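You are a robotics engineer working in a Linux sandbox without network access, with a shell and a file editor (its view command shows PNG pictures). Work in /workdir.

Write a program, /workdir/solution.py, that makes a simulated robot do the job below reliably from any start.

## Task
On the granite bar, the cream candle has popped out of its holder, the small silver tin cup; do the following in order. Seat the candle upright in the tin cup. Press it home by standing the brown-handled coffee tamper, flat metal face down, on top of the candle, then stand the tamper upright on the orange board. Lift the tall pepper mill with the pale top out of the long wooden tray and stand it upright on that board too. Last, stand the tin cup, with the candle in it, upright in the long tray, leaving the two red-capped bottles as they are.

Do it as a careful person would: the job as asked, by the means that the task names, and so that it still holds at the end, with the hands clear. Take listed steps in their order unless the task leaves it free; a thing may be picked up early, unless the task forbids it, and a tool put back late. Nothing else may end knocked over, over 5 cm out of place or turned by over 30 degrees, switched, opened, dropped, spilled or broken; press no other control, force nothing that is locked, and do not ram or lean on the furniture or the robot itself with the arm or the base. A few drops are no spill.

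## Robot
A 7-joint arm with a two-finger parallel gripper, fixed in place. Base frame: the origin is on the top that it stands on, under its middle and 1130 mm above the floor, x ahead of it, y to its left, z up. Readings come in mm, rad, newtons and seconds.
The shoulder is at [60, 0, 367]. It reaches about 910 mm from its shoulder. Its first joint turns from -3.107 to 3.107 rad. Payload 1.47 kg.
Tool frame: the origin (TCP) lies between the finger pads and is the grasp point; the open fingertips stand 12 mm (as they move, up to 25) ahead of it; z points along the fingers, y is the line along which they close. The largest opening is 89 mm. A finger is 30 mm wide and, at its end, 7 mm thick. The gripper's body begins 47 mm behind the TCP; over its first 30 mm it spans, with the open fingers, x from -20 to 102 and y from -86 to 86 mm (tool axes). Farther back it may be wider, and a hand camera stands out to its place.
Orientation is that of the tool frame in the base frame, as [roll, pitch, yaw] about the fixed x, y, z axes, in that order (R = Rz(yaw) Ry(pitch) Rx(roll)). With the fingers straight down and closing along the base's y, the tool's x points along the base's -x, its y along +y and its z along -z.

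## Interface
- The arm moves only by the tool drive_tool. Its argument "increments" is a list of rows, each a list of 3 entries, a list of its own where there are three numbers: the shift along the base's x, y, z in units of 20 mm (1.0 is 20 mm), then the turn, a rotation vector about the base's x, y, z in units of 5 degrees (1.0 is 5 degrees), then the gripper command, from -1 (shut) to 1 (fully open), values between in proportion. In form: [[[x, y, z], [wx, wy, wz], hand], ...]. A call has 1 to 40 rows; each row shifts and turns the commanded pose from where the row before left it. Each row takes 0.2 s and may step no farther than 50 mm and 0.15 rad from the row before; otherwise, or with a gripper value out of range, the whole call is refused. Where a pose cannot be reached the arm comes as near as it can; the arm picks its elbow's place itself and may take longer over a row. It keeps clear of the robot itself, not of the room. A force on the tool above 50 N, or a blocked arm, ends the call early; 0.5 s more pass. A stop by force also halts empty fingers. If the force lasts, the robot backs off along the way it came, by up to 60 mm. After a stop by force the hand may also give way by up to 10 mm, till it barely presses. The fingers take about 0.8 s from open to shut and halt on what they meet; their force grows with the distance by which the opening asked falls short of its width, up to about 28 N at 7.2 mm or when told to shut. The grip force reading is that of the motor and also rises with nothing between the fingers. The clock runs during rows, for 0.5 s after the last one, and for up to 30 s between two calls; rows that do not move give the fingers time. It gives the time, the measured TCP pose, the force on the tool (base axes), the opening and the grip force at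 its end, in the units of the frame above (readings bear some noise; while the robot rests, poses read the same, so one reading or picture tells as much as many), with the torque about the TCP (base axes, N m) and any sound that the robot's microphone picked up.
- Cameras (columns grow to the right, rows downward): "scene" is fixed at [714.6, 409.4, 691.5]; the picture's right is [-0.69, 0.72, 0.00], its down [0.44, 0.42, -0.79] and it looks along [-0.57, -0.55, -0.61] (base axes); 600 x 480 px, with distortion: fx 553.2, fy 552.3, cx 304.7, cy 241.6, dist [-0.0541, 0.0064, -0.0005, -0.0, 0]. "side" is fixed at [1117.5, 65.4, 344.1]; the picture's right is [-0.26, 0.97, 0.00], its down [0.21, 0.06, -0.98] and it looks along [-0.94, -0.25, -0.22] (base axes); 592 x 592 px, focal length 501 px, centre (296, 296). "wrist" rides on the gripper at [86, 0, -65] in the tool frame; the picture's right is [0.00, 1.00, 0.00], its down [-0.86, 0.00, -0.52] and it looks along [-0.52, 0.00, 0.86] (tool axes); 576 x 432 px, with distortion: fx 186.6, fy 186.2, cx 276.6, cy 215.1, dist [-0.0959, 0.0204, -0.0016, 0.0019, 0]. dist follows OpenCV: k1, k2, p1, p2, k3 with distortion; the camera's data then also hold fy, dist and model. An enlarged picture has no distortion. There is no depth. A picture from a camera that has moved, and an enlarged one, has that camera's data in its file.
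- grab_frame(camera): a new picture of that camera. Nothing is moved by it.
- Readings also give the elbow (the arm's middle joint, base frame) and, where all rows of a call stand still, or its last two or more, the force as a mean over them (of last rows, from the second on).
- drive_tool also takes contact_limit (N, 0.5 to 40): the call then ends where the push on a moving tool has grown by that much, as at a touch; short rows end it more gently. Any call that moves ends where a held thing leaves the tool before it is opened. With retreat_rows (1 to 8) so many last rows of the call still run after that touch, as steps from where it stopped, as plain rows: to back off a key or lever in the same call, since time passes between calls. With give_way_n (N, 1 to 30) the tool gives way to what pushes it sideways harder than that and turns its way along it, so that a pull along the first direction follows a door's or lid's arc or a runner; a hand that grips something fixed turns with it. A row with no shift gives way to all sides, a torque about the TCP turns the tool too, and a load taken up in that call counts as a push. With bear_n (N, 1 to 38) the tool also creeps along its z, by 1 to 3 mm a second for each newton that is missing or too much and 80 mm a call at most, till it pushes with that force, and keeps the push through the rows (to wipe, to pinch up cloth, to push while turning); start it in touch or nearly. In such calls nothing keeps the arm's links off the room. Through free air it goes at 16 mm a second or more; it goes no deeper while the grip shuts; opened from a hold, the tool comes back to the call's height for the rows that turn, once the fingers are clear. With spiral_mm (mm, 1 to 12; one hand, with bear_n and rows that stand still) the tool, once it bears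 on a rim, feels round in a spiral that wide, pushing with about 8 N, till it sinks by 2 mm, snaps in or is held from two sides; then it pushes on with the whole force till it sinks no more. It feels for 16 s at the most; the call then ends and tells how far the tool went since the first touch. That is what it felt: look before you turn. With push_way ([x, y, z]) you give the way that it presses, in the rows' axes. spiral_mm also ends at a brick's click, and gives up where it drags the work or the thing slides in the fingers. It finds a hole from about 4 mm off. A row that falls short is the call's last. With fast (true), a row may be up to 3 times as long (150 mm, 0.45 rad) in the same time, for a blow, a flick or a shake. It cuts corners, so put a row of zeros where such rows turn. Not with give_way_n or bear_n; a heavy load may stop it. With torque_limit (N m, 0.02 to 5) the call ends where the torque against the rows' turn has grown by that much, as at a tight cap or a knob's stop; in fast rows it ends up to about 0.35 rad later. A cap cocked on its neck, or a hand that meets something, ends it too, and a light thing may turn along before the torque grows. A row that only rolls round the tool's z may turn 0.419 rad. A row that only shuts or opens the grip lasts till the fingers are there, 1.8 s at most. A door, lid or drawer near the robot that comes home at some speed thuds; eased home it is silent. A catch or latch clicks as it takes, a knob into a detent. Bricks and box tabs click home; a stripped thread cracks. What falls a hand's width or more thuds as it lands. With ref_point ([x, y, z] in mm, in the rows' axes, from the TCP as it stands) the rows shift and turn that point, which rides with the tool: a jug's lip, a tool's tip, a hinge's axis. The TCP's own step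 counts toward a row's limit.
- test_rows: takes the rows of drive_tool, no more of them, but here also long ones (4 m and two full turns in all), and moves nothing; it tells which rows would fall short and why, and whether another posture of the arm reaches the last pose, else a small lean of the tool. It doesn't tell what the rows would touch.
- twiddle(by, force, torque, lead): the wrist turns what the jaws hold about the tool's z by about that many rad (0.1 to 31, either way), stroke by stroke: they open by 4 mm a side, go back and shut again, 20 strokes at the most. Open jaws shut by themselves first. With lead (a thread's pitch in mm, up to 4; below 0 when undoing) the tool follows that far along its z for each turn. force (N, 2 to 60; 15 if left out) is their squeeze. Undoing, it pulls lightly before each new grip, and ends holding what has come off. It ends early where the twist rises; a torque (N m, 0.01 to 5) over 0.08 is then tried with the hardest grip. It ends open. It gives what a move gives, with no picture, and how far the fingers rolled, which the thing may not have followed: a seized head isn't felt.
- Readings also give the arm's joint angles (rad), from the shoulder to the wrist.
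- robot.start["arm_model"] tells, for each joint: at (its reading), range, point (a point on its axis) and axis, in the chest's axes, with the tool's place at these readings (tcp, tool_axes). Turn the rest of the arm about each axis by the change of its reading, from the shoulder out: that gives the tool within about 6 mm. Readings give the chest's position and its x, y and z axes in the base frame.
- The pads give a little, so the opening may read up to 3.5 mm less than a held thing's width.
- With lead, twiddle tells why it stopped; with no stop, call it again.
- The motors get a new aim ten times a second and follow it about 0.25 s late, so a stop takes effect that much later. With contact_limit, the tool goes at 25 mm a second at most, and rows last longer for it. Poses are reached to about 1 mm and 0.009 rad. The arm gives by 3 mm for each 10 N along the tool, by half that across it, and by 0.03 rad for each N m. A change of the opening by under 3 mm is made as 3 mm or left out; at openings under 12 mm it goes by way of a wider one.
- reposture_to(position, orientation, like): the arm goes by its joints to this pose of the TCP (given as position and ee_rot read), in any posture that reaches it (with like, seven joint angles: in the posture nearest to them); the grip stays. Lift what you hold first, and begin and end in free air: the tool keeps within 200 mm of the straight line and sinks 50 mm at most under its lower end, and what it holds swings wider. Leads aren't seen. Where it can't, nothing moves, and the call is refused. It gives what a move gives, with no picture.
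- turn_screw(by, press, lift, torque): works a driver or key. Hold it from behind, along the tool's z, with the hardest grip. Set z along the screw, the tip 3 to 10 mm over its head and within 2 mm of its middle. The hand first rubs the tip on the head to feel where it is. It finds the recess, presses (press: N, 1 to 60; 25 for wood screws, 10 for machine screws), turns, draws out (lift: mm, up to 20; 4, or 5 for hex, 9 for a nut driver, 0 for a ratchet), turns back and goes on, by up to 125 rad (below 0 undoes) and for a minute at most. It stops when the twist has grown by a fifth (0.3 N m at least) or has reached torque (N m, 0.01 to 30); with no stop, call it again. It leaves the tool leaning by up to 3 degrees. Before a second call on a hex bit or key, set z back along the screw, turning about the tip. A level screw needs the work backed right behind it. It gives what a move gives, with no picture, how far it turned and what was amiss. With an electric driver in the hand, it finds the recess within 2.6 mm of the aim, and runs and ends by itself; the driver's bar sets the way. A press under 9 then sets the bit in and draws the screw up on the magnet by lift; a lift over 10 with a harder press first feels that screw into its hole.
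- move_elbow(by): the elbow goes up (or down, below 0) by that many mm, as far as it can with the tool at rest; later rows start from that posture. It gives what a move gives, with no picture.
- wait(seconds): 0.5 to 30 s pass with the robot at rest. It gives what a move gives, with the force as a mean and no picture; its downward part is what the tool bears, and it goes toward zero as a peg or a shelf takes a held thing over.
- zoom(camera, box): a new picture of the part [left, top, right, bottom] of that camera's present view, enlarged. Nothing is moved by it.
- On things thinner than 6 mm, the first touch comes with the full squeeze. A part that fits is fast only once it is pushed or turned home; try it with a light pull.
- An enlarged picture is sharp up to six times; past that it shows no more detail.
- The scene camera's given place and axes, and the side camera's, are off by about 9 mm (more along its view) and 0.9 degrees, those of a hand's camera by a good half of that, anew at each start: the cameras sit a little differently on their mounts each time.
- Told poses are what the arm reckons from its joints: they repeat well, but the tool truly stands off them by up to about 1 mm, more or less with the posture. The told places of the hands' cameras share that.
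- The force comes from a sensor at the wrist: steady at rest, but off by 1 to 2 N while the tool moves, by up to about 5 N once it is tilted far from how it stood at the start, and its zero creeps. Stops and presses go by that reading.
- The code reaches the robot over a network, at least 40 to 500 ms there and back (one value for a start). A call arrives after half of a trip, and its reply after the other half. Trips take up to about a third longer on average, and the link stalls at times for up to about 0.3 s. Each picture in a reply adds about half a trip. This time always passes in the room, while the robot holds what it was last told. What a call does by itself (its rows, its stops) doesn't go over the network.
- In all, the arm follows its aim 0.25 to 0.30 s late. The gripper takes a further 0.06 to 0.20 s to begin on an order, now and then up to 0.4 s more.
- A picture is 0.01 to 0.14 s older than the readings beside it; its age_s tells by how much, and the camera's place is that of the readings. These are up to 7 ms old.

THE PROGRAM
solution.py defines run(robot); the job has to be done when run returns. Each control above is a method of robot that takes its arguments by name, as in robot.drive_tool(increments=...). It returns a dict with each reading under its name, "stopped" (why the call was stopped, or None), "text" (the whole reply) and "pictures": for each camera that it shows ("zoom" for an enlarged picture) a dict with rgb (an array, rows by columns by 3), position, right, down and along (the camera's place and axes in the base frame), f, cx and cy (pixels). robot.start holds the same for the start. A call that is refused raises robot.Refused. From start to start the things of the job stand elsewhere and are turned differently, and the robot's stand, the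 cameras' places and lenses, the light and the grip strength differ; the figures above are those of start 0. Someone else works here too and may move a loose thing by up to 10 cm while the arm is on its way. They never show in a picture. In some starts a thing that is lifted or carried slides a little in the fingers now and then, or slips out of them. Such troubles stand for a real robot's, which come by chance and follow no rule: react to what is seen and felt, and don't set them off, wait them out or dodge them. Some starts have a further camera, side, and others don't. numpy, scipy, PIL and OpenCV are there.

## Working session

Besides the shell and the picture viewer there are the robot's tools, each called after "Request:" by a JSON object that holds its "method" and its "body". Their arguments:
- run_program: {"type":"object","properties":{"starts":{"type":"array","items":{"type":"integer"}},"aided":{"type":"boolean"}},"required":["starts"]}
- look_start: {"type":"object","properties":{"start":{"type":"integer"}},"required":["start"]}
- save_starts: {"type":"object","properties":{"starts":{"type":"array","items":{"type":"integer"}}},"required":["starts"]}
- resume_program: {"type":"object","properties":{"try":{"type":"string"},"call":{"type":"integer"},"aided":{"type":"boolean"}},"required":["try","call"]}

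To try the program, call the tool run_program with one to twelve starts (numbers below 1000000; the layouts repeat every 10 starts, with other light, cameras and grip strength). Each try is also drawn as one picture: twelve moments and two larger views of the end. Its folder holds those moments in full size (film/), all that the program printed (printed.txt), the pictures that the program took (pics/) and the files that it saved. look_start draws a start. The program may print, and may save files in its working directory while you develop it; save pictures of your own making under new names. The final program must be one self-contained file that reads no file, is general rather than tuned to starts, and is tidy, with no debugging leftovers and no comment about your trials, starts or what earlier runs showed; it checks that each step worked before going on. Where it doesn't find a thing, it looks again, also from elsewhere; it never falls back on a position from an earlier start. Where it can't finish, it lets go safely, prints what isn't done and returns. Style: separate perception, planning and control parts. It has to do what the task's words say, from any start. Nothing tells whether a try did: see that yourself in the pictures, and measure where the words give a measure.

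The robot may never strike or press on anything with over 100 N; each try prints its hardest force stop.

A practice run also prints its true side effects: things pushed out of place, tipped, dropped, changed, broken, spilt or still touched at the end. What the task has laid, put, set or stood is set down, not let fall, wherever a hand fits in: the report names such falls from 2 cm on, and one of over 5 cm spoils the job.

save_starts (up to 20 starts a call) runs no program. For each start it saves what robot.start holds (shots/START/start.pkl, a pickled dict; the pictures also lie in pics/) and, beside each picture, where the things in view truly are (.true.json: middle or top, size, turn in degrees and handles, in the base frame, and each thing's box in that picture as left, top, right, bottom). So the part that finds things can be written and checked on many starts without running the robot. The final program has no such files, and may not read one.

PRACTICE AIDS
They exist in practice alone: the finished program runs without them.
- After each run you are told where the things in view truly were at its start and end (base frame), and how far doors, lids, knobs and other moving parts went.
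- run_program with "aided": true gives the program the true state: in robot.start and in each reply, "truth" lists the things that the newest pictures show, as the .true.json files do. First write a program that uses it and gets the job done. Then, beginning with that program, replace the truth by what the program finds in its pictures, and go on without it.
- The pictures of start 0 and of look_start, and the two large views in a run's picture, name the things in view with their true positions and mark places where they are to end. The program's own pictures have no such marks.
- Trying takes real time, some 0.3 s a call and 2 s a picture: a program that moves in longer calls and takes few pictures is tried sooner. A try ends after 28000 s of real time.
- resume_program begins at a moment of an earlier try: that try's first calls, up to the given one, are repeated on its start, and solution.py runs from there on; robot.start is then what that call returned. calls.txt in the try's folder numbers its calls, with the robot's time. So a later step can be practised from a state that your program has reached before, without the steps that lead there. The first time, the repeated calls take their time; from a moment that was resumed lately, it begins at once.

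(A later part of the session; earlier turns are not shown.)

```bash
cd /workdir && sed -n 110,378p src/a_models.py
```

```text
    def lying(self, places, headings):
        """Poses of rest on the side: on the foot's rim and the ring that touches down next."""
        upper = self.levels > 0
        foot = np.argmax(np.where(self.levels < -self.height / 4, self.radii, 0))
        slope = np.arctan(np.max((self.radii[upper] - self.radii[foot]) / (self.levels[upper] - self.levels[foot])))
        rise = self.radii[foot] * np.cos(slope) - self.levels[foot] * np.sin(slope)
        return np.c_[places + UP * rise, level(headings) * np.cos(slope) + UP * np.sin(slope)]

    def point(self, pose, height):
        """The point of the axis at this height over the foot."""
        return pose[..., :3] + pose[..., 3:] * (height - self.height / 2)

    def lowest(self, pose):
        upright = pose[..., 5:]
        return pose[..., 2] + (self.levels * upright - self.radii * np.sqrt(np.maximum(1 - upright ** 2, 0))).min(-1)

    def highest(self, pose):
        return -self.lowest(-pose)

    def balls(self, pose):
        """Balls (x, y, z, radius) along the axis that together cover the thing, seen from above."""
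        levels = np.linspace(-1, 1, 3 + int(self.height // 100)) * (self.height / 2 - 10)
        return np.c_[pose[:3] + np.outer(levels, pose[3:]), np.full(len(levels), self.radius)]

    def level_distance(self, pose, points):
        balls = self.balls(pose)
        return np.linalg.norm(points[..., None, :2] - balls[:, :2], axis=-1).min(-1) - self.radius

    def distance(self, pose, points):
        offset = points - pose[:3]
        along = offset @ pose[3:]
        across = np.sqrt(np.maximum(np.square(offset).sum(-1) - along ** 2, 0))
        radius = np.interp(along, self.levels[:self.outer], self.radii[:self.outer])
        return solid_distance(across - radius, np.abs(along) - self.height / 2)

    @staticmethod
    def _frames(poses, eye):
        """Frames on the axis with x toward the eye, and the eye's x and z in them."""
        axis, sight = poses[:, 3:], eye - poses[:, :3] + 1e-3
        over = (sight * axis).sum(1, keepdims=True)
        aside = sight - over * axis
        frames = np.stack([unit(aside), np.cross(axis, unit(aside)), axis], 1)
        return frames, np.linalg.norm(aside, axis=1, keepdims=True), over

    def patches(self, poses, eye):
        frames = self._frames(poses, eye)[0]
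        ring = level(np.arange(4) * np.pi / 2)
        return [(poses[:, None, :3] + (ring * r + UP * z) @ frames, colour) for r, z, colour in self.tints]

    def outline(self, poses, eye):
        """Points of the edges that show from the eye, steps along the edges, and weights."""
        frames, aside, over = self._frames(poses, eye)
        pieces = [self._ring(k, aside, over) for k in range(self.outer)]
        pieces += [self._flank(k, side, aside, over) for k in range(self.outer - 1) for side in (-1, 1)
                   if self.levels[k + 1] - self.levels[k] > 6]
        points, steps, weights = (np.concatenate(part, 1) for part in zip(*pieces))
        x, y, z = np.moveaxis(points, -1, 0)
        for radius, height in zip(self.radii[:self.outer], self.levels):
            share = (height - z) / (over - z + 1e-6)
            behind = (x + share * (aside - x)) ** 2 + (y - share * y) ** 2 < (radius - 0.5) ** 2
            weights = weights * ~(behind & (share > 0) & (share < 1))
        return poses[:, None, :3] + points @ frames, steps @ frames, weights

    def _ring(self, k, aside, over, count=28):
        around = level((np.arange(count) + k * 0.4) * 2 * np.pi / count)
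        radius, height = self.radii[k], self.levels[k]
        below, above = (n[0] * (aside * around[:, 0] - radius) + n[1] * (over - height) > 0
                        for n in self.normals[k:k + 2])
        weights = (below ^ above) + (below & above) * self.creases[k]
        shape = weights.shape + (3,)
        return (np.broadcast_to(around * radius + UP * height, shape),
                np.broadcast_to(np.cross(UP, around) * radius * 2 * np.pi / count, shape), weights)

    def _flank(self, k, side, aside, over):
        widening, rise = self.radii[k + 1] - self.radii[k], self.levels[k + 1] - self.levels[k]
        count = int(np.clip(rise // 6, 1, 12))
        share = ((np.arange(count) + 0.5) / count)[:, None]
        cosine = (self.radii[k] + widening / rise * (over - self.levels[k])) / aside
        around = level(side * np.arccos(np.clip(cosine, -1, 1)))
        points = around * (self.radii[k] + share * widening) + UP * (self.levels[k] + share * rise)
        return (points, np.broadcast_to((around * widening + UP * rise) / count, points.shape),
                np.broadcast_to(np.abs(cosine) < 1, points.shape[:2]))

    def _net(self, angles, spacing):
        """Points of the surface in the thing's own frame, ring over ring."""
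        counts = np.r_[0, np.cumsum(np.ceil(np.hypot(np.diff(self.radii), np.diff(self.levels)) / spacing))]
        rings = np.arange(counts[-1] + 1)[:, None, None]
        return level(angles) * np.interp(rings, counts, self.radii) + UP * np.interp(rings, counts, self.levels)

    def near_side(self, poses, eye):
        """A fine net of points on the side that faces the eye."""
        net = self._net(np.linspace(-0.9, 0.9, 13), 0.7)
        return poses[:, None, None, :3] + net @ self._frames(poses, eye)[0][:, None]

    def facets(self, pose):
        net = pose[:3] + self._net(np.linspace(0, 2 * np.pi, 17), self.size / 6) @ swing(UP, pose[3:]).T
        return np.stack([net[:-1, :-1], net[:-1, 1:], net[1:, 1:], net[1:, :-1]], 2).reshape(-1, 4, 3)


class FilledCup(Round):
    """The cup with the candle in it. Until it is pressed home, the candle stands proud of its seat."""

    def __init__(self):
        self.set_proud(12.0)

    def set_proud(self, proud):
        top = SEATED_HEIGHT + proud
        profile = [*CUP_PROFILE[:3], (21.8, 50.7, 0), (21.8, top - 1.5, 0.5), (20.4, top, 0)]
        super().__init__("cup with the candle", profile, [(12, top - 14, "cream"), (12, top - 2, "cream")])


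class Oblong:
    """A level box; with a wall it is open at the top. tints: (inset from the top's edge, colour)."""

    def __init__(self, name, size, tints=(), wall=None, floor=None):
        self.name, self.tints, self.wall = name, tints, wall
        self.half = np.array(size) / 2
        self.height, self.size = size[2], np.linalg.norm(self.half)
        self.floor = self.height if floor is None else floor

    @staticmethod
    def frame(pose):
        axis = pose[..., 3:]
        return np.stack([axis, np.cross(UP, axis), np.broadcast_to(UP, axis.shape)], -2)

    def _border(self, inset, spacing):
        """Points round the top, and the steps from one to the next."""
        corners = np.array([[1, 1, 1], [-1, 1, 1], [-1, -1, 1], [1, -1, 1]]) * (self.half - [inset, inset, 0])
        points, steps = [], []
        for start, end in zip(corners, np.roll(corners, -1, 0)):
            count = int(np.ceil(np.linalg.norm(end - start) / spacing))
            points += [start + (end - start) * (k + 0.5) / count for k in range(count)]
            steps += [(end - start) / count] * count
        return np.array(points), np.array(steps)

    def floor_height(self, pose):
        return pose[2] - self.height / 2 + self.floor

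    def inset(self, pose, points):
        """How far points lie within the outline, seen from above."""
        return (self.half - np.abs((points - pose[:3]) @ self.frame(pose).T))[..., :2].min(-1)

    def highest(self, pose):
        return pose[2] + self.height / 2

    def level_distance(self, pose, points):
        excess = np.abs((points - pose[:3]) @ self.frame(pose).T) - self.half
        return solid_distance(excess[..., 0], excess[..., 1])

    def distance(self, pose, points):
        across = self.level_distance(pose, points)
        if self.wall:
            across = np.maximum(across, -across - self.wall)
        return solid_distance(across, np.abs(points[..., 2] - pose[2]) - self.half[2])

    def patches(self, poses, _eye):
        return [(poses[:, None, :3] + self._border(inset, 75)[0] @ self.frame(poses), colour)
                for inset, colour in self.tints]

    def outline(self, poses, _eye):
        borders = [self._border(inset, 12) for inset in ([0, self.wall] if self.wall else [0])]
        points, steps = (np.vstack(part) @ self.frame(poses) for part in zip(*borders))
        return poses[:, None, :3] + points, steps, np.ones(points.shape[:2])

    def facets(self, pose):
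        points, steps = self._border(0, 40)
        start, end, drop = points - steps / 2, points + steps / 2, UP * self.height
        quads = [np.stack([start, end, end - drop, start - drop], 1)]
        if not self.wall:
            quads.append(np.stack([start, end, end * UP, start * UP], 1))
        return pose[:3] + np.vstack(quads) @ self.frame(pose)


MAT_THICKNESS, MAT_REACH = 3.5, 120.0  # the straw mat under the tray
CUP_FLOOR, SEATED_HEIGHT = 4.0, 74.0
CUP_PROFILE = [(24.8, 0, 0), (34.6, 50.2, 1), (32.6, 50.6, 0.7), (22.8, CUP_FLOOR, 0)]

CANDLE = Round("candle", [(21.8, 0, 0), (21.8, 68.5, 0.5), (20.4, 70, 0)], [(13, 20, "cream"), (13, 62, "cream")])
CUP = Round("tin cup", CUP_PROFILE, [(14, 15, "metal"), (20, 42, "metal")], hollow=True)
FILLED_CUP = FilledCup()
TAMPER = Round("tamper", [(27.6, 0, 0), (28.3, 12, 0.7), (26.3, 14, 0.7), (14, 14.1, 1), (12.5, 42, 0),
                          (19.8, 72, 0), (16.4, 85, 0.3)],
               [(7, 45, "brown"), (11, 76, "brown")])
MILL = Round("pepper mill", [(30, 0, 0), (30, 169, 1), (32, 197, 0), (30, 214, 0), (27.5, 228, 0), (30.5, 238, 0),
                             (20.5, 247, 0)], [(18, 50, "dark"), (18, 190, "pale"), (18, 238, "pale")])
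BOTTLES = [Round("bottle", [(34, 0, 0), (34, 140, 0), (16, 198, 1), (16.5, 218, 1), (17, 235, 0)],
                 [(9, 230, "red")]) for _ in range(2)]
BOARD = Oblong("orange board", (300, 190, 4), [(10, "orange"), (40, "orange")])
TRAY = Oblong("long tray", (300, 110, 55), [(4, "brown"), (30, "dark")], wall=8, floor=9)

ROBOT_PARTS = [
    (Oblong("stand", (272, 345, 100)), np.array([1.0, 43.5, 50, 1, 0, 0])),
    (Round("column", [(62, 0, 0), (62, 330, 0)]), np.array([60.0, 0, 265, 0, 0, 1])),
]
SHOULDER = np.array([60.0, 0.0, 367.0])
FULL_OPENING = 88.8


def fingertip(opening):
    """How far the fingertips stand ahead of the TCP; they swing forward as they shut."""
    return np.sqrt(55.0 ** 2 - (opening / 2 - 8.9) ** 2) - 30.0


def finger_balls(opening):
    """The fingers and their links as balls (x, y, z, radius) in the tool frame."""
    pad, tip = opening / 2, fingertip(opening)
    one = [(x, pad + 4, tip - back, 4) for x in (-11, 0, 11) for back in (4, 15, 26, 37)]
    one += [(0, pad + 8, tip - 15, 8), (0, pad + 9, tip - 30, 9), (0, pad + 16, tip - 48, 14),
            (0, pad + 27, tip - 62, 10), (0, 42 + 0.39 * opening, -70, 10)]
    return np.vstack([one, np.multiply(one, [1, -1, 1, 1])])


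PALM_BALLS = np.array([(x, y, -55, 8) for x in (-12, 12) for y in range(-42, 43, 14)], float)
BODY_BALLS = np.array([
    (0, -30, -72, 22), (0, 0, -72, 22), (0, 30, -72, 22), (0, -22, -102, 29), (0, 22, -102, 29),
    (0, -8, -135, 38), (0, 8, -135, 38), (0, 0, -175, 42), (0, -44, -172, 12), (0, 0, -220, 48), (0, 0, -265, 50),
    (-38, 0, -101, 28), (91, 0, -82, 20), (64, 0, -104, 10)], float)

FINGERS_DOWN = np.diag([1.0, -1.0, -1.0])


def tool_axes(stance):
    """A stance of the hand is the TCP, the heading of the camera's side, and the roll and lean from straight down."""
    flat = np.reshape(stance, (-1, 6))
    turn = Rotation.from_rotvec(flat[:, 3:4] * UP) * Rotation.from_rotvec(np.c_[flat[:, 4:], np.zeros(len(flat))])
    return (turn.as_matrix() @ FINGERS_DOWN).reshape(np.shape(stance)[:-1] + (3, 3))


def roll_and_lean(upward):
    """The roll and lean at which this direction of the tool frame points up."""
    return Rotation.from_matrix(swing(FINGERS_DOWN @ upward, UP)).as_rotvec()[:2]


def bearing(points):
    return np.arctan2(points[..., 1] - SHOULDER[1], points[..., 0] - SHOULDER[0])


class Load:
    """A thing in the fingers: its pose in the tool frame, the opening that it leaves, and how it is to be set down."""

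    def __init__(self, shape, pose, stance, opening, upright):
        self.shape, self.opening = shape, opening
        self.kept_attitude = None if upright else stance[4:]
        axes = tool_axes(stance) * [1, 0, 1]  # the fingers draw the thing into their middle plane
        self.first_seat = np.r_[(pose[:3] - stance[:3]) @ axes, unit(pose[3:] @ axes)]
        self.first_look = None
        self.slip = np.zeros(3)

    def seat(self, slip=None):
        """The pose in the tool frame after a slip: a slide along its axis, and a swivel and a roll in degrees."""
        middle, axis, across = self.first_seat[:3], self.first_seat[3:], np.array([0.0, 1.0, 0.0])
        turns = [np.radians(np.r_[toward * (middle @ axis), toward]) for toward in (np.cross(across, axis), across)]
        seat = self.first_seat + (self.slip if slip is None else slip) @ np.array([np.r_[-axis, 0, 0, 0], *turns])
        return np.concatenate([seat[..., :3], unit(seat[..., 3:])], -1)

    def pose(self, stance, slip=None):
        axes, seat = tool_axes(stance), self.seat(slip)[..., None]
        middle, axis = axes @ seat[..., :3, :], axes @ seat[..., 3:, :]
        return np.concatenate([stance[..., :3] + middle[..., 0], axis[..., 0]], -1)

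    def resting_stance(self, spot, heading):
        """The stance, with this heading, at which the thing rests on this spot: upright, or else as it lay."""
        stance = np.zeros(np.shape(heading) + (6,))
        stance[..., 3] = heading
        stance[..., 4:] = roll_and_lean(self.seat()[3:]) if self.kept_attitude is None else self.kept_attitude
        pose = self.pose(stance)
        stance[..., :2], stance[..., 2] = spot[:2] - pose[..., :2], spot[2] - self.shape.lowest(pose)
        return stance
```

```bash
cd /workdir && cat src/b_perception.py
```

```text
# =================================================================== perception

SURVEYED = (-60, -800), (640, 700)
COLOURS = {  # ranges of log brightness, log red/green and log green/blue, relative to the granite
    "cream": ((0.25, 3.0), (-0.14, 0.16), (-0.10, 0.32)),
    "pale": ((-0.05, 3.0), (-0.03, 0.24), (0.07, 0.50)),
    "brown": ((-1.1, 0.7), (0.18, 0.75), (0.02, 0.48)),
    "orange": ((-0.2, 1.0), (0.26, 0.70), (0.40, 1.20)),
    "red": ((-0.7, 1.2), (0.60, 2.50), (-0.50, 0.22)),
    "dark": ((-5.0, -0.6), (-2.0, 2.0), (-2.0, 2.0)),
    "metal": ((-1.0, 3.0), (-0.28, 0.12), (-0.35, 0.14)),
}


def lookup(image, pixels):
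    """Interpolated values at an array of pixels (rows of points); zero off the picture."""
    pixels = pixels.astype(np.float32)
    return np.concatenate([cv2.remap(image, pixels[k:k + 30000], None, cv2.INTER_LINEAR)
                           for k in range(0, len(pixels), 30000)])


def blur(image, sigma):
    return cv2.GaussianBlur(image, (0, 0), sigma)


class View:
    """A picture of the hand camera. All views share one mount: the camera's shift and turn on the hand."""

    def __init__(self, picture, mount, hand):
        self.logs = np.log(picture["rgb"].astype(np.float32) + 4)
        self.mount, self.hand = mount, hand
        self.focal = np.array([picture["f"], picture.get("fy", picture["f"])])
        self.centre = np.array([picture["cx"], picture["cy"]]) - 0.5
        self.lens = np.array(picture.get("dist", np.zeros(5)))
        self.told_eye = np.array(picture["position"])
        self.told_axes = Rotation.from_matrix(np.column_stack([picture[k] for k in ("right", "down", "along")]))
        self.granite = np.median(self.logs, (0, 1))
        self.settle()

    def settle(self):
        """Take up the present estimate of the mount."""
        self.eye = self.told_eye + self.told_axes.apply(self.mount[:3])
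        self.axes = (self.told_axes * Rotation.from_rotvec(self.mount[3:])).as_matrix()
        self._maps = {}

    def _kept(self, key, make):
        if key not in self._maps:
            self._maps[key] = make()
        return self._maps[key]

    def project(self, points):
        """Pixels and depths; what is far out of the field of view lands off the picture."""
        seen = (points - self.eye) @ self.axes
        depth = np.maximum(seen[..., 2], 1e-3)
        x, y = np.clip(seen[..., 0] / depth, -3, 3), np.clip(seen[..., 1] / depth, -3, 3)
        if self.lens.any():
            k1, k2, p1, p2, k3 = self.lens
            r2 = x * x + y * y
            held = np.minimum(r2, 5)
            gain = 1 + held * (k1 + held * (k2 + held * k3)) + 2 * (p1 * y + p2 * x)
            x, y = x * gain + p2 * r2, y * gain + p1 * r2
        return np.stack([x, y], -1) * self.focal + self.centre, depth

    def scale(self, point):
        """Pixels to the mm at this point."""
        return self.focal[0] / np.linalg.norm(point - self.eye)

    def balance(self, granite_points):
        """Take the granite's colour as the reference, to be rid of exposure and colour cast."""
        pixels, depth = self.project(granite_points[:, None])
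        shown = lookup(self.cover([]), pixels) > depth
        if shown.sum() > 30:
            self.granite = np.median(lookup(self.logs, pixels)[shown], 0)

    def colour(self, name):
        """How well each pixel has this colour, from 0 to 1."""
        def make():
            red, green, blue = cv2.split(blur(self.logs, 0.8) - self.granite.astype(np.float32))
            fit = np.ones_like(red)
            for value, (low, high), soft in zip((red, red - green, green - blue), COLOURS[name], (0.3, 0.1, 0.1)):
                fit *= np.clip(np.minimum(value - low, high - value) / soft + 0.5, 0, 1)
            return fit * self._plainness() if name in ("metal", "cream") else fit
        return self._kept(name, make)

    def _plainness(self):
        """1 where the granite's dark specks are absent."""
        size = int(np.clip(5 * self.focal[0] / self.eye[2], 2, 15))
        grey = blur(self.logs.mean(2), 0.25 * size)
        specks = cv2.morphologyEx(grey, cv2.MORPH_BLACKHAT, np.ones((2 * size + 1,) * 2, np.uint8))
        return np.clip(1.5 - blur(np.minimum(specks, 0.15), size) / 0.06, 0, 1)

    def edges(self, sigma):
        """The direction across the edge at each pixel, as a vector of twice its angle, shorter for faint edges."""
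        sigma = 0.7 * 1.5 ** max(0, round(np.log(sigma / 0.7) / np.log(1.5)))

        def make():
            red, green, blue = cv2.split(blur(self.logs, sigma))
            image = cv2.merge([green, 2 * (red - green), 1.5 * (green - blue)])
            dx, dy = (cv2.Sobel(image, -1, *order, scale=sigma / 8) for order in ((1, 0), (0, 1)))
            xx, yy, xy = (dx * dx).sum(2), (dy * dy).sum(2), (dx * dy).sum(2)
            strength = np.sqrt(xx + yy) + 1e-6
            return np.dstack([xx - yy, 2 * xy]) / (strength * (strength + 0.03))[..., None]
        return self._kept(sigma, make)

    def cover(self, bodies):
        """For each pixel, the depth past which the hand or these (shape, pose) hide things."""
        depths = self._kept("hand", self._hand_cover)
        for shape, pose in bodies:
            depths = np.minimum(depths, self._kept((shape, *pose), lambda: self._body_cover(shape, pose)))
        return depths

    def _hand_cover(self):
        depths = np.full(self.logs.shape[:2], 3000, np.float32)
        for pixel, depth, radius in zip(*self.project(self.hand[:, :3]), self.hand[:, 3]):
            if depth > 15:
                cv2.circle(depths, tuple(map(int, pixel)), int((radius + 3) * self.focal[0] / depth), 0, -1)
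        return depths

    def _body_cover(self, shape, pose):
        depths = np.full(self.logs.shape[:2], 3000, np.float32)
        pixels, depth = self.project(shape.facets(pose))
        corners, middles = np.round(pixels).astype(np.int32), depth.mean(1)
        for k in np.argsort(-middles):
            if depth[k].min() > 15:
                cv2.fillConvexPoly(depths, corners[k], middles[k] - 2)
        return depths

    def speckle(self, points):
        """The fine pattern of the picture laid out on a grid of the bar's plane, and where it shows."""
        pixels, depth = self.project(points)
        grey = lookup(self.logs.mean(2), pixels)
        shown = ndimage.minimum_filter(lookup(self.cover([]), pixels) > depth, 9)
        return (blur(grey, 1) - blur(grey, 4)) * shown, shown


def match_speckle(first, second, reach, step=1.5, half=16):
    """Pairs of rays, each in its camera's axes, along which two views see the same bit of granite."""
    between = (first.eye + second.eye)[:2] / 2
    points = lattice(between - 330, between + 330, step)
    (one, shown), (other, shown_too) = first.speckle(points), second.speckle(points)
    usable = ndimage.minimum_filter(shown & shown_too, 2 * half + 1)
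    wide, pairs = half + reach, []
    for i, j in itertools.product(range(wide, min(points.shape[:2]) - wide, 24), repeat=2):
        patch = one[i - half:i + half + 1, j - half:j + half + 1]
        if not usable[i, j] or np.median(np.abs(patch)) < 0.03:
            continue
        fit = cv2.matchTemplate(other[i - wide:i + wide + 1, j - wide:j + wide + 1], patch, cv2.TM_CCOEFF_NORMED)
        p, q = np.unravel_index(fit.argmax(), fit.shape)
        if fit[p, q] > 0.7 and 0 < min(p, q) and max(p, q) < 2 * reach:
            fine = [(a - c) / (2 * (a - 2 * b + c) - 1e-9) for a, b, c in (fit[p - 1:p + 2, q], fit[p, q - 1:q + 2])]
            shift = np.array([p - reach + fine[0], q - reach + fine[1], 0]) * step
            pairs.append([(points[i, j] - first.eye) @ first.axes, (points[i, j] + shift - second.eye) @ second.axes])
    return np.reshape(pairs, (-1, 2, 3))


def calibrate(views, mount):
    """Adjust the mount so that all views agree on where the granite's specks lie."""
    def ground(view, rays, guess):
        eye = view.told_eye + view.told_axes.apply(guess[:3])
        rays = (view.told_axes * Rotation.from_rotvec(guess[3:])).apply(rays)
        return eye[:2] - rays[:, :2] * eye[2] / rays[:, 2:]

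    def misfit(guess, matches):
        gaps = [(ground(a, rays[:, 0], guess) - ground(b, rays[:, 1], guess)).ravel() for a, b, rays in matches]
        return np.concatenate(gaps + [0.3 * guess / expected])

    expected = np.array([4, 4, 6, 0.008, 0.008, 0.008])
    for reach, tolerance in ((22, 2.0), (3, 0.5)):
        matches = [(a, b, match_speckle(a, b, reach)) for a, b in itertools.combinations(views, 2)]
        matches = [match for match in matches if len(match[2])]
        mount[:] = least_squares(misfit, mount, loss="cauchy", f_scale=tolerance, x_scale=expected, args=(matches,)).x
        for view in views:
            view.settle()


class BarMap:
    """Where the bar's top is, and where big fixtures such as the microwave stand on it."""
    STEP = 6

    def __init__(self, views):
        self.points = lattice(*SURVEYED, self.STEP)
        self.granite = self._granite(views)
        top = np.zeros(self.granite.shape, np.uint8)
        if not self.granite.any():
            raise Setback("the bar's top is not to be seen")
        cv2.fillConvexPoly(top, cv2.convexHull(cv2.findNonZero(self.granite.astype(np.uint8))), 1)
        self._inset = (ndimage.distance_transform_edt(top) - ndimage.distance_transform_edt(1 - top)) * self.STEP
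        self._room = np.full(top.shape, 1000.0)

    def _granite(self, views):
        """Granite is where two views show the same speckle in the bar's plane."""
        fine = lattice(*SURVEYED, self.STEP / 4)
        patterns = [np.clip(view.speckle(fine)[0], -0.08, 0.08) for view in views]
        found = np.zeros(fine.shape[:2], bool)
        for a, b in itertools.combinations(patterns, 2):
            found |= blur(a * b, 5) > 0.3 * blur(a * a + b * b, 5) + 0.0004
        return ndimage.binary_opening(found[::4, ::4], np.ones((6, 6)))

    def find_fixtures(self, views, bodies):
        """A fixture is a big patch, out of the shade of known bodies, that is dark in most views that show it."""
        votes = np.zeros(self.granite.shape)
        for view in views:
            pixels = view.project(self.points)[0]
            shown = lookup(cv2.erode(view.cover(bodies), np.ones((7, 7))), pixels) > 2900
            votes += shown * (lookup(blur(view.colour("dark"), 1.5), pixels) - 0.5)
        dark = ndimage.binary_closing(blur(votes, 1.5) > 0, iterations=3) & (self.points[..., 0] > SHOULDER[0])
        for shape, pose in bodies:
            dark &= shape.distance(pose, self.points) > min(shape.size / 2, 50)
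        fixtures = ndimage.binary_opening(dark, np.ones((7, 7)))
        if fixtures.any():
            self._room = self.STEP * (ndimage.distance_transform_edt(~fixtures)
                                      - ndimage.distance_transform_edt(fixtures))

    def _read(self, values, points):
        cells = np.moveaxis((points[..., :2] - SURVEYED[0]) / self.STEP, -1, 0)
        return ndimage.map_coordinates(values, cells.reshape(2, -1), order=1, mode="nearest").reshape(cells.shape[1:])

    def inset(self, points):
        """How far points lie within the bar's edge."""
        return self._read(self._inset, points)

    def room(self, points):
        """The level distance to the nearest fixture."""
        return self._read(self._room, points)


class Fit(NamedTuple):
    pose: np.ndarray
    score: float


class Finder:
    """Fits one shape to a few views, by the direction of edges along its outline and, if asked, by its colours."""
    STAGES = (2.5, 1.0, 0.4)

    def __init__(self, shape, views, others, by_colour):
        self.shape, self.views, self.by_colour = shape, views, by_colour
        self.covers = [view.cover(others) for view in views]

    def share_shown(self, pose):
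        """The largest share of the outline that any of the views could show."""
        shares = []
        for view, cover in zip(self.views, self.covers):
            points, _, weights = self.shape.outline(pose[None], view.eye)
            pixels, depth = view.project(points)
            shares.append((weights * (lookup(cover, pixels) > depth)).sum() / (weights.sum() + 1e-6))
        return max(shares)

    def colour_score(self, poses):
        total, count = np.zeros(len(poses)), np.ones(len(poses))
        for view, cover in zip(self.views, self.covers):
            for points, colour in self.shape.patches(poses, view.eye):
                pixels, depth = view.project(points)
                shown = lookup(cover, pixels) > depth
                total += (lookup(view.colour(colour), pixels) * shown).sum(1)
                count += (0.9 * shown + 0.1).sum(1)
        return total / count

    def edge_score(self, poses, coarseness):
        total, length = np.zeros(len(poses)), np.full(len(poses), 1e-6)
        for view, cover in zip(self.views, self.covers):
            points, steps, weights = self.shape.outline(poses, view.eye)
            pixels, depth = view.project(points)
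            du, dv = np.moveaxis(unit(view.project(points + 0.1 * steps)[0] - pixels), -1, 0)
            weights = weights * np.linalg.norm(np.cross(steps, unit(points - view.eye)), axis=-1)
            shown = lookup(cover, pixels) > depth
            field = lookup(view.edges(coarseness * view.scale(poses[0, :3])), pixels)
            total += (weights * shown * (field[..., 0] * (dv * dv - du * du) - field[..., 1] * 2 * du * dv)).sum(1)
            length += (weights * (0.85 * shown + 0.15)).sum(1)
        return total / length

    def score(self, poses, coarseness):
        edges = self.edge_score(poses, coarseness)
        if not self.by_colour:
            return edges
        colour = self.colour_score(poses)
        return (edges + 0.15 * colour) * np.minimum(0.4 + 1.2 * colour, 1)

    def refine(self, pose, moves, stages=STAGES):
        """The best fit near this pose; moves are the likely errors, one to a row."""
        def moved(amounts):
            poses = pose + amounts @ moves
            return np.c_[poses[:, :3], unit(poses[:, 3:])]

        best, score = np.zeros(len(moves)), 0.0
        for coarseness in stages:
            best, score = climb(lambda tries: self.score(moved(tries), coarseness) - 0.004 * np.square(tries).sum(1),
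                                best, 0.4 * coarseness, rounds=2 + len(moves) // 2, batch=16 * (len(moves) + 1))
        return Fit(moved(best[None])[0], score)

    def search(self, poses, moves_of, keep=4, stages=STAGES):
        """The best fit that starts from any of these poses."""
        if self.by_colour:
            parts = np.array_split(poses, len(poses) // 20000 + 1)
            colours = np.concatenate([self.colour_score(part) for part in parts])
            poses = poses[np.argsort(-colours)[:np.clip((colours > 0.3).sum(), 3000, 20000)]]
        scores = np.concatenate([self.score(part, stages[0]) for part in np.array_split(poses, len(poses) // 1000 + 1)])
        poses, fits = poses[np.argsort(-scores)], []
        while len(poses) and len(fits) < keep:
            fits.append(self.refine(poses[0], moves_of(poses[0]), stages))
            poses = poses[np.linalg.norm((poses - poses[0]) * [1, 1, 1, 40, 40, 40], axis=1) > 18]
        return max(fits, key=lambda fit: fit.score)

    def search_near(self, pose):
        """The best fit close to this pose or, if that is poor, within a hand's width."""
        def around(reach, step):
            shifts = lattice((-reach, -reach), (reach + 1, reach + 1), step).reshape(-1, 3)
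            return pose + np.c_[shifts, np.zeros_like(shifts)]

        close = self.search(around(7.5, 1.5), level_moves, keep=1, stages=self.STAGES[1:])
        wide = close if close.score > 0.5 else self.search(around(36, 3), level_moves, keep=2)
        return wide if wide.score > close.score + 0.12 else close


def track_slip(load, stance, view, others):
    """How a held thing has slipped since its first picture, and how well the two pictures then agree."""
    first_view, first_pose = load.first_look
    net = first_view.project(load.shape.near_side(first_pose[None], first_view.eye))[0]
    spacing = np.linalg.norm(np.gradient(net, axis=1), axis=-1).reshape(1, -1)
    covers = {some: cv2.erode(some.cover(others), np.ones((11, 11))) for some in (first_view, view)}

    def pattern(some, poses, sigma):
        pixels, depth = some.project(load.shape.near_side(poses, some.eye).reshape(len(poses), -1, 3))
        field = lookup(some.edges(sigma), pixels)
        return field - field.mean(1, keepdims=True), lookup(covers[some], pixels) > depth

    def agreement(slips, sigma):
        old, shown = pattern(first_view, first_pose[None], sigma)
        new, still_shown = pattern(view, load.pose(stance, slips), sigma)
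        weights = np.sqrt(spacing * (shown & still_shown))[..., None]
        old, new = (unit((field * weights).reshape(len(slips), -1)) for field in (old, new))
        return (old * new).sum(1) - np.abs(slips - load.slip) @ [0.003, 0.006, 0.006]

    slides = np.c_[np.arange(-12, 35), np.tile(load.slip[1:], (47, 1))]
    rough = climb(lambda slips: agreement(slips, 3), slides[agreement(slides, 3).argmax()], 2.5, rounds=3, batch=48)[0]
    return climb(lambda slips: agreement(slips, 1.5), rough, 1.0, rounds=3, batch=48)


def wick_contrast(view, pose):
    """How plainly a dark spot shows in the middle of the end of the candle that this pose calls its top."""
    middle = CANDLE.point(pose, CANDLE.height) + lattice((-8, -8), (8, 8), 0.4) @ swing(UP, pose[3:]).T
    grey = lookup(view.logs.mean(2), view.project(middle)[0])
    return np.median(grey) - np.percentile(grey, 1)


def level_moves(pose, shift=4.0):
    """Errors of a thing that rests on a known level: shifts, and a turn unless it stands upright."""
    moves = [np.r_[shift, 0, 0, 0, 0, 0], np.r_[0, shift, 0, 0, 0, 0]]
    if abs(pose[5]) < 0.99:
        moves.append(np.r_[0, 0, 0, np.cross(UP, pose[3:]) * shift / 60])
    return np.array(moves)


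def free_moves(pose, shift=4.0):
    """Errors of a thing that may lie any way."""
    return np.vstack([np.eye(3, 6) * shift, np.c_[np.zeros((2, 3)), swing(UP, pose[3:]).T[:2] * shift / 35]])
```

```bash
cd /workdir && cat src/c_eyes.py
```

```text
class Scene:
    """What is known of the bar, of where the things on it are, and of stances in which something went wrong."""

    def __init__(self):
        self.bar, self.poses, self.mishaps = None, {}, []

    def bodies(self, without=()):
        """Everything that stands up from the bar, as (shape, pose)."""
        return ROBOT_PARTS + [body for body in self.poses.items() if body[0] is not BOARD and body[0] not in without]

    def ground(self, points):
        """The height at which a thing would stand at these points."""
        heights = np.zeros(points.shape[:-1])
        for shape in (BOARD, TRAY):
            if shape in self.poses:
                pose = self.poses[shape]
                heights = np.where(shape.inset(pose, points) > 0, shape.floor_height(pose), heights)
        return heights

    def grounded(self, points):
        return points * [1, 1, 0] + self.ground(points)[..., None] * UP

    def stands_on(self, shape, support):
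        pose, under = self.poses[shape], self.poses[support]
        return (tilt(pose) < 0.12 and support.inset(under, pose[:3]) > shape.radius
                and abs(shape.lowest(pose) - support.floor_height(under)) < 8)

    def note_candle(self, foot, proud):
        """The cup stands on this spot, with the candle this far over its seat."""
        FILLED_CUP.set_proud(proud)
        self.poses[FILLED_CUP] = FILLED_CUP.standing(foot)

    def tamper_on_candle(self):
        return TAMPER in self.poses and TAMPER.lowest(self.poses[TAMPER]) > CANDLE.height


class Eyes:
    """Takes pictures with the hand camera and keeps the scene up to date with them."""
    SURE, FOUND, STILL_THERE = 0.58, 0.42, 0.28

    def __init__(self, robot, arm, scene):
        self.robot, self.arm, self.scene = robot, arm, scene
        self.mount = np.zeros(6)

    def look(self):
        balls = np.vstack([finger_balls(self.arm.opening), PALM_BALLS])
        balls[:, :3] = self.arm.stance[:3] + balls[:, :3] @ tool_axes(self.arm.stance).T
        view = View(self.robot.grab_frame(camera="wrist")["pictures"]["wrist"], self.mount, balls)
        if self.scene.bar:
            view.balance(self.scene.bar.points[self.scene.bar.granite])
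        return view

    def enlarge(self, view, shape, pose):
        """An enlarged view of this thing, taken from where the hand took the given view."""
        pixels = view.project(shape.facets(pose).reshape(-1, 3))[0]
        margin, size = 22 * view.scale(pose[:3]), np.array(view.logs.shape[1::-1])
        low = np.clip(pixels.min(0) - margin, 0, size - 60)
        high = np.clip(pixels.max(0) + margin, low + 60, size)
        reply = self.robot.zoom(camera="wrist", box=[int(v) for v in (*low, *high)])
        close = View(reply["pictures"]["zoom"], self.mount, view.hand)
        close.granite = view.granite
        return close

    def map_bar(self, views):
        calibrate(views, self.mount)
        self.scene.bar = bar = BarMap(views)
        for view in views:
            view.balance(bar.points[bar.granite])

    def map_fixtures(self, views):
        self.scene.bar.find_fixtures(views, self.scene.bodies())

    def _finder(self, shape, views, by_colour=False):
        return Finder(shape, views, self.scene.bodies(without=[shape]), by_colour)

    def _rest_poses(self, shape, fallen):
        """Every way in which this thing might rest on the bar."""
        flat = isinstance(shape, Oblong)
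        places = lattice(*SURVEYED, 10 if flat or fallen else 5).reshape(-1, 3)
        places = places[self.scene.bar.inset(places) > (-5 if fallen else -30)]
        if not (flat or fallen):
            poses = shape.standing(self.scene.grounded(places))
            for bottle in BOTTLES:
                if bottle is not shape and bottle in self.scene.poses:
                    poses = poses[bottle.level_distance(self.scene.poses[bottle], poses) > 15]
            on_candle = poses + np.r_[UP * FILLED_CUP.height, 0, 0, 0]
            return np.vstack([poses, on_candle]) if shape is TAMPER else poses
        turns = np.arange(24) * np.pi / (24 if flat or shape is CANDLE else 12)
        places, headings = np.repeat(places, len(turns), 0), np.tile(turns, len(places))
        if fallen:
            return shape.lying(self.scene.grounded(places), headings)
        return np.c_[places + UP * (shape.height / 2 + MAT_THICKNESS * (shape is TRAY)), level(headings)]

    def _propped_poses(self, shape):
        """Poses in which a fallen thing might lean in or on the cup or the tray."""
        random, poses = np.random.default_rng(0), []
        for prop in (CUP, FILLED_CUP, TRAY):
            if prop is not shape and prop in self.scene.poses:
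                reach = prop.size + shape.size / 2
                some = np.c_[self.scene.poses[prop][:3] + random.uniform(-reach, reach, (80000, 3)),
                             unit(random.normal(size=(80000, 3)) + UP * 0.7)]
                some[:, 2] += random.uniform(0, 65, len(some)) - shape.lowest(some)
                poses.append(some[some[:, 5] > -0.4])
        return np.vstack(poses) if poses else self._rest_poses(shape, fallen=True)

    def _search(self, shape, views, may_have_fallen):
        """The best fit of a thing anywhere on the bar."""
        finder = self._finder(shape, views, by_colour=True)
        best = finder.search(self._rest_poses(shape, fallen=False), level_moves)
        dlog("find", shape.name, *best, terr(shape, best.pose))  #DEV
        if may_have_fallen:
            for poses, moves_of, doubt in ((self._rest_poses(shape, fallen=True), level_moves, 0.07),
                                           (self._propped_poses(shape), free_moves, 0.12)):
                if best.score < self.SURE:
                    other = finder.search(poses, moves_of, keep=6)
                    dlog("    or", *other, terr(shape, other.pose))  #DEV
                    if other.score - doubt > best.score:
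                        best = Fit(other.pose, other.score - doubt)
        return best

    def _accept(self, shape, fit):
        if fit.score > (self.STILL_THERE if shape in BOTTLES else self.FOUND):  # nothing else has a red cap
            self.scene.poses[shape] = fit.pose
        return shape in self.scene.poses

    def _find_cup_and_candle(self, views, may_have_fallen):
        """Find the two, as one thing or each by itself; tells whether that worked."""
        poses = self.scene.poses
        if self.scene.tamper_on_candle():
            under = FILLED_CUP.standing(self.scene.grounded(poses[TAMPER][:3]))
            poses[FILLED_CUP] = self._finder(FILLED_CUP, views).search_near(under).pose
            return True
        both, cup, candle = (self._search(shape, views, may_have_fallen) for shape in (FILLED_CUP, CUP, CANDLE))
        nested = np.linalg.norm(candle.pose[:3] - CUP.point(cup.pose, SEATED_HEIGHT - CANDLE.height / 2)) < 28
        if nested or both.score > max(cup.score, candle.score):
            return self._accept(FILLED_CUP, both)
        if min(cup.score, candle.score) > self.FOUND:
            poses[CUP], poses[CANDLE] = cup.pose, candle.pose
        return CUP in poses

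    def find_all(self, views, may_have_fallen):
        """Search for all things whose places aren't known; gives the names of those that don't show."""
        poses, missing = self.scene.poses, []
        for shape in (BOARD, TRAY, *BOTTLES, MILL, TAMPER):
            if shape not in poses:
                fit = self._search(shape, views, may_have_fallen and shape in (MILL, TAMPER))
                if not self._accept(shape, fit):
                    missing.append(shape.name)
        if not (CUP in poses or FILLED_CUP in poses or self._find_cup_and_candle(views, may_have_fallen)):
            missing.append("cup or the candle")
        return missing

    def _confirm(self, finder, leeway, least_score):
        """Where a thing is now, provided that this is close to where it was."""
        known = self.scene.poses[finder.shape]
        pose, score = finder.search_near(known)
        dlog("  refit", finder.shape.name, score, np.linalg.norm(pose[:3] - known[:3]), terr(finder.shape, pose))  #DEV
        if score < least_score or np.linalg.norm(pose[:3] - known[:3]) > leeway:
            raise Setback(f"the {finder.shape.name} is not where it was")
        return pose

    def measure(self, shape, view, least_score=STILL_THERE):
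        """Measure a thing closely, in an enlarged view; gives that view."""
        close = self.enlarge(view, shape, self.scene.poses[shape])
        self.scene.poses[shape] = self._confirm(self._finder(shape, [close]), 20, least_score)
        return close

    def gauge_candle(self, close):
        """How far the candle stands proud of its seat, by an enlarged view."""
        def score(proud):
            self.scene.note_candle(foot, proud)
            fit = self._finder(FILLED_CUP, [close]).search_near(self.scene.poses[FILLED_CUP])
            return fit.score - 0.04 * (proud > 0)

        foot = FILLED_CUP.point(self.scene.poses[FILLED_CUP], 0)
        dlog("gauge", *[score(p) for p in (0, 9, 15)])  #DEV
        best = max((0, 9, 15), key=score)
        self.scene.note_candle(foot, best)
        return best

    def check_scene(self, view, without=()):
        """Make sure that all that this view shows well is still where it was."""
        for shape, known in self.scene.poses.items():
            if shape not in without and np.linalg.norm((known[:3] - view.eye)[:2]) < 1.3 * (view.eye[2] - known[2]):
                finder = self._finder(shape, [view])
                if finder.share_shown(known) > 0.55:
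                    self._confirm(finder, 13, self.STILL_THERE)

    def watch_load(self, load, view):
        """Note how a held thing sits in the fingers now, by its first picture; tells whether that could be seen."""
        slip, agreement = track_slip(load, self.arm.stance, view, self.scene.bodies([load.shape]))
        dlog("load", load.shape.name, slip, agreement, terr(load.shape, load.pose(self.arm.stance, slip)))  #DEV
        if agreement > self.STILL_THERE:
            load.slip = slip
        return agreement > self.STILL_THERE
```

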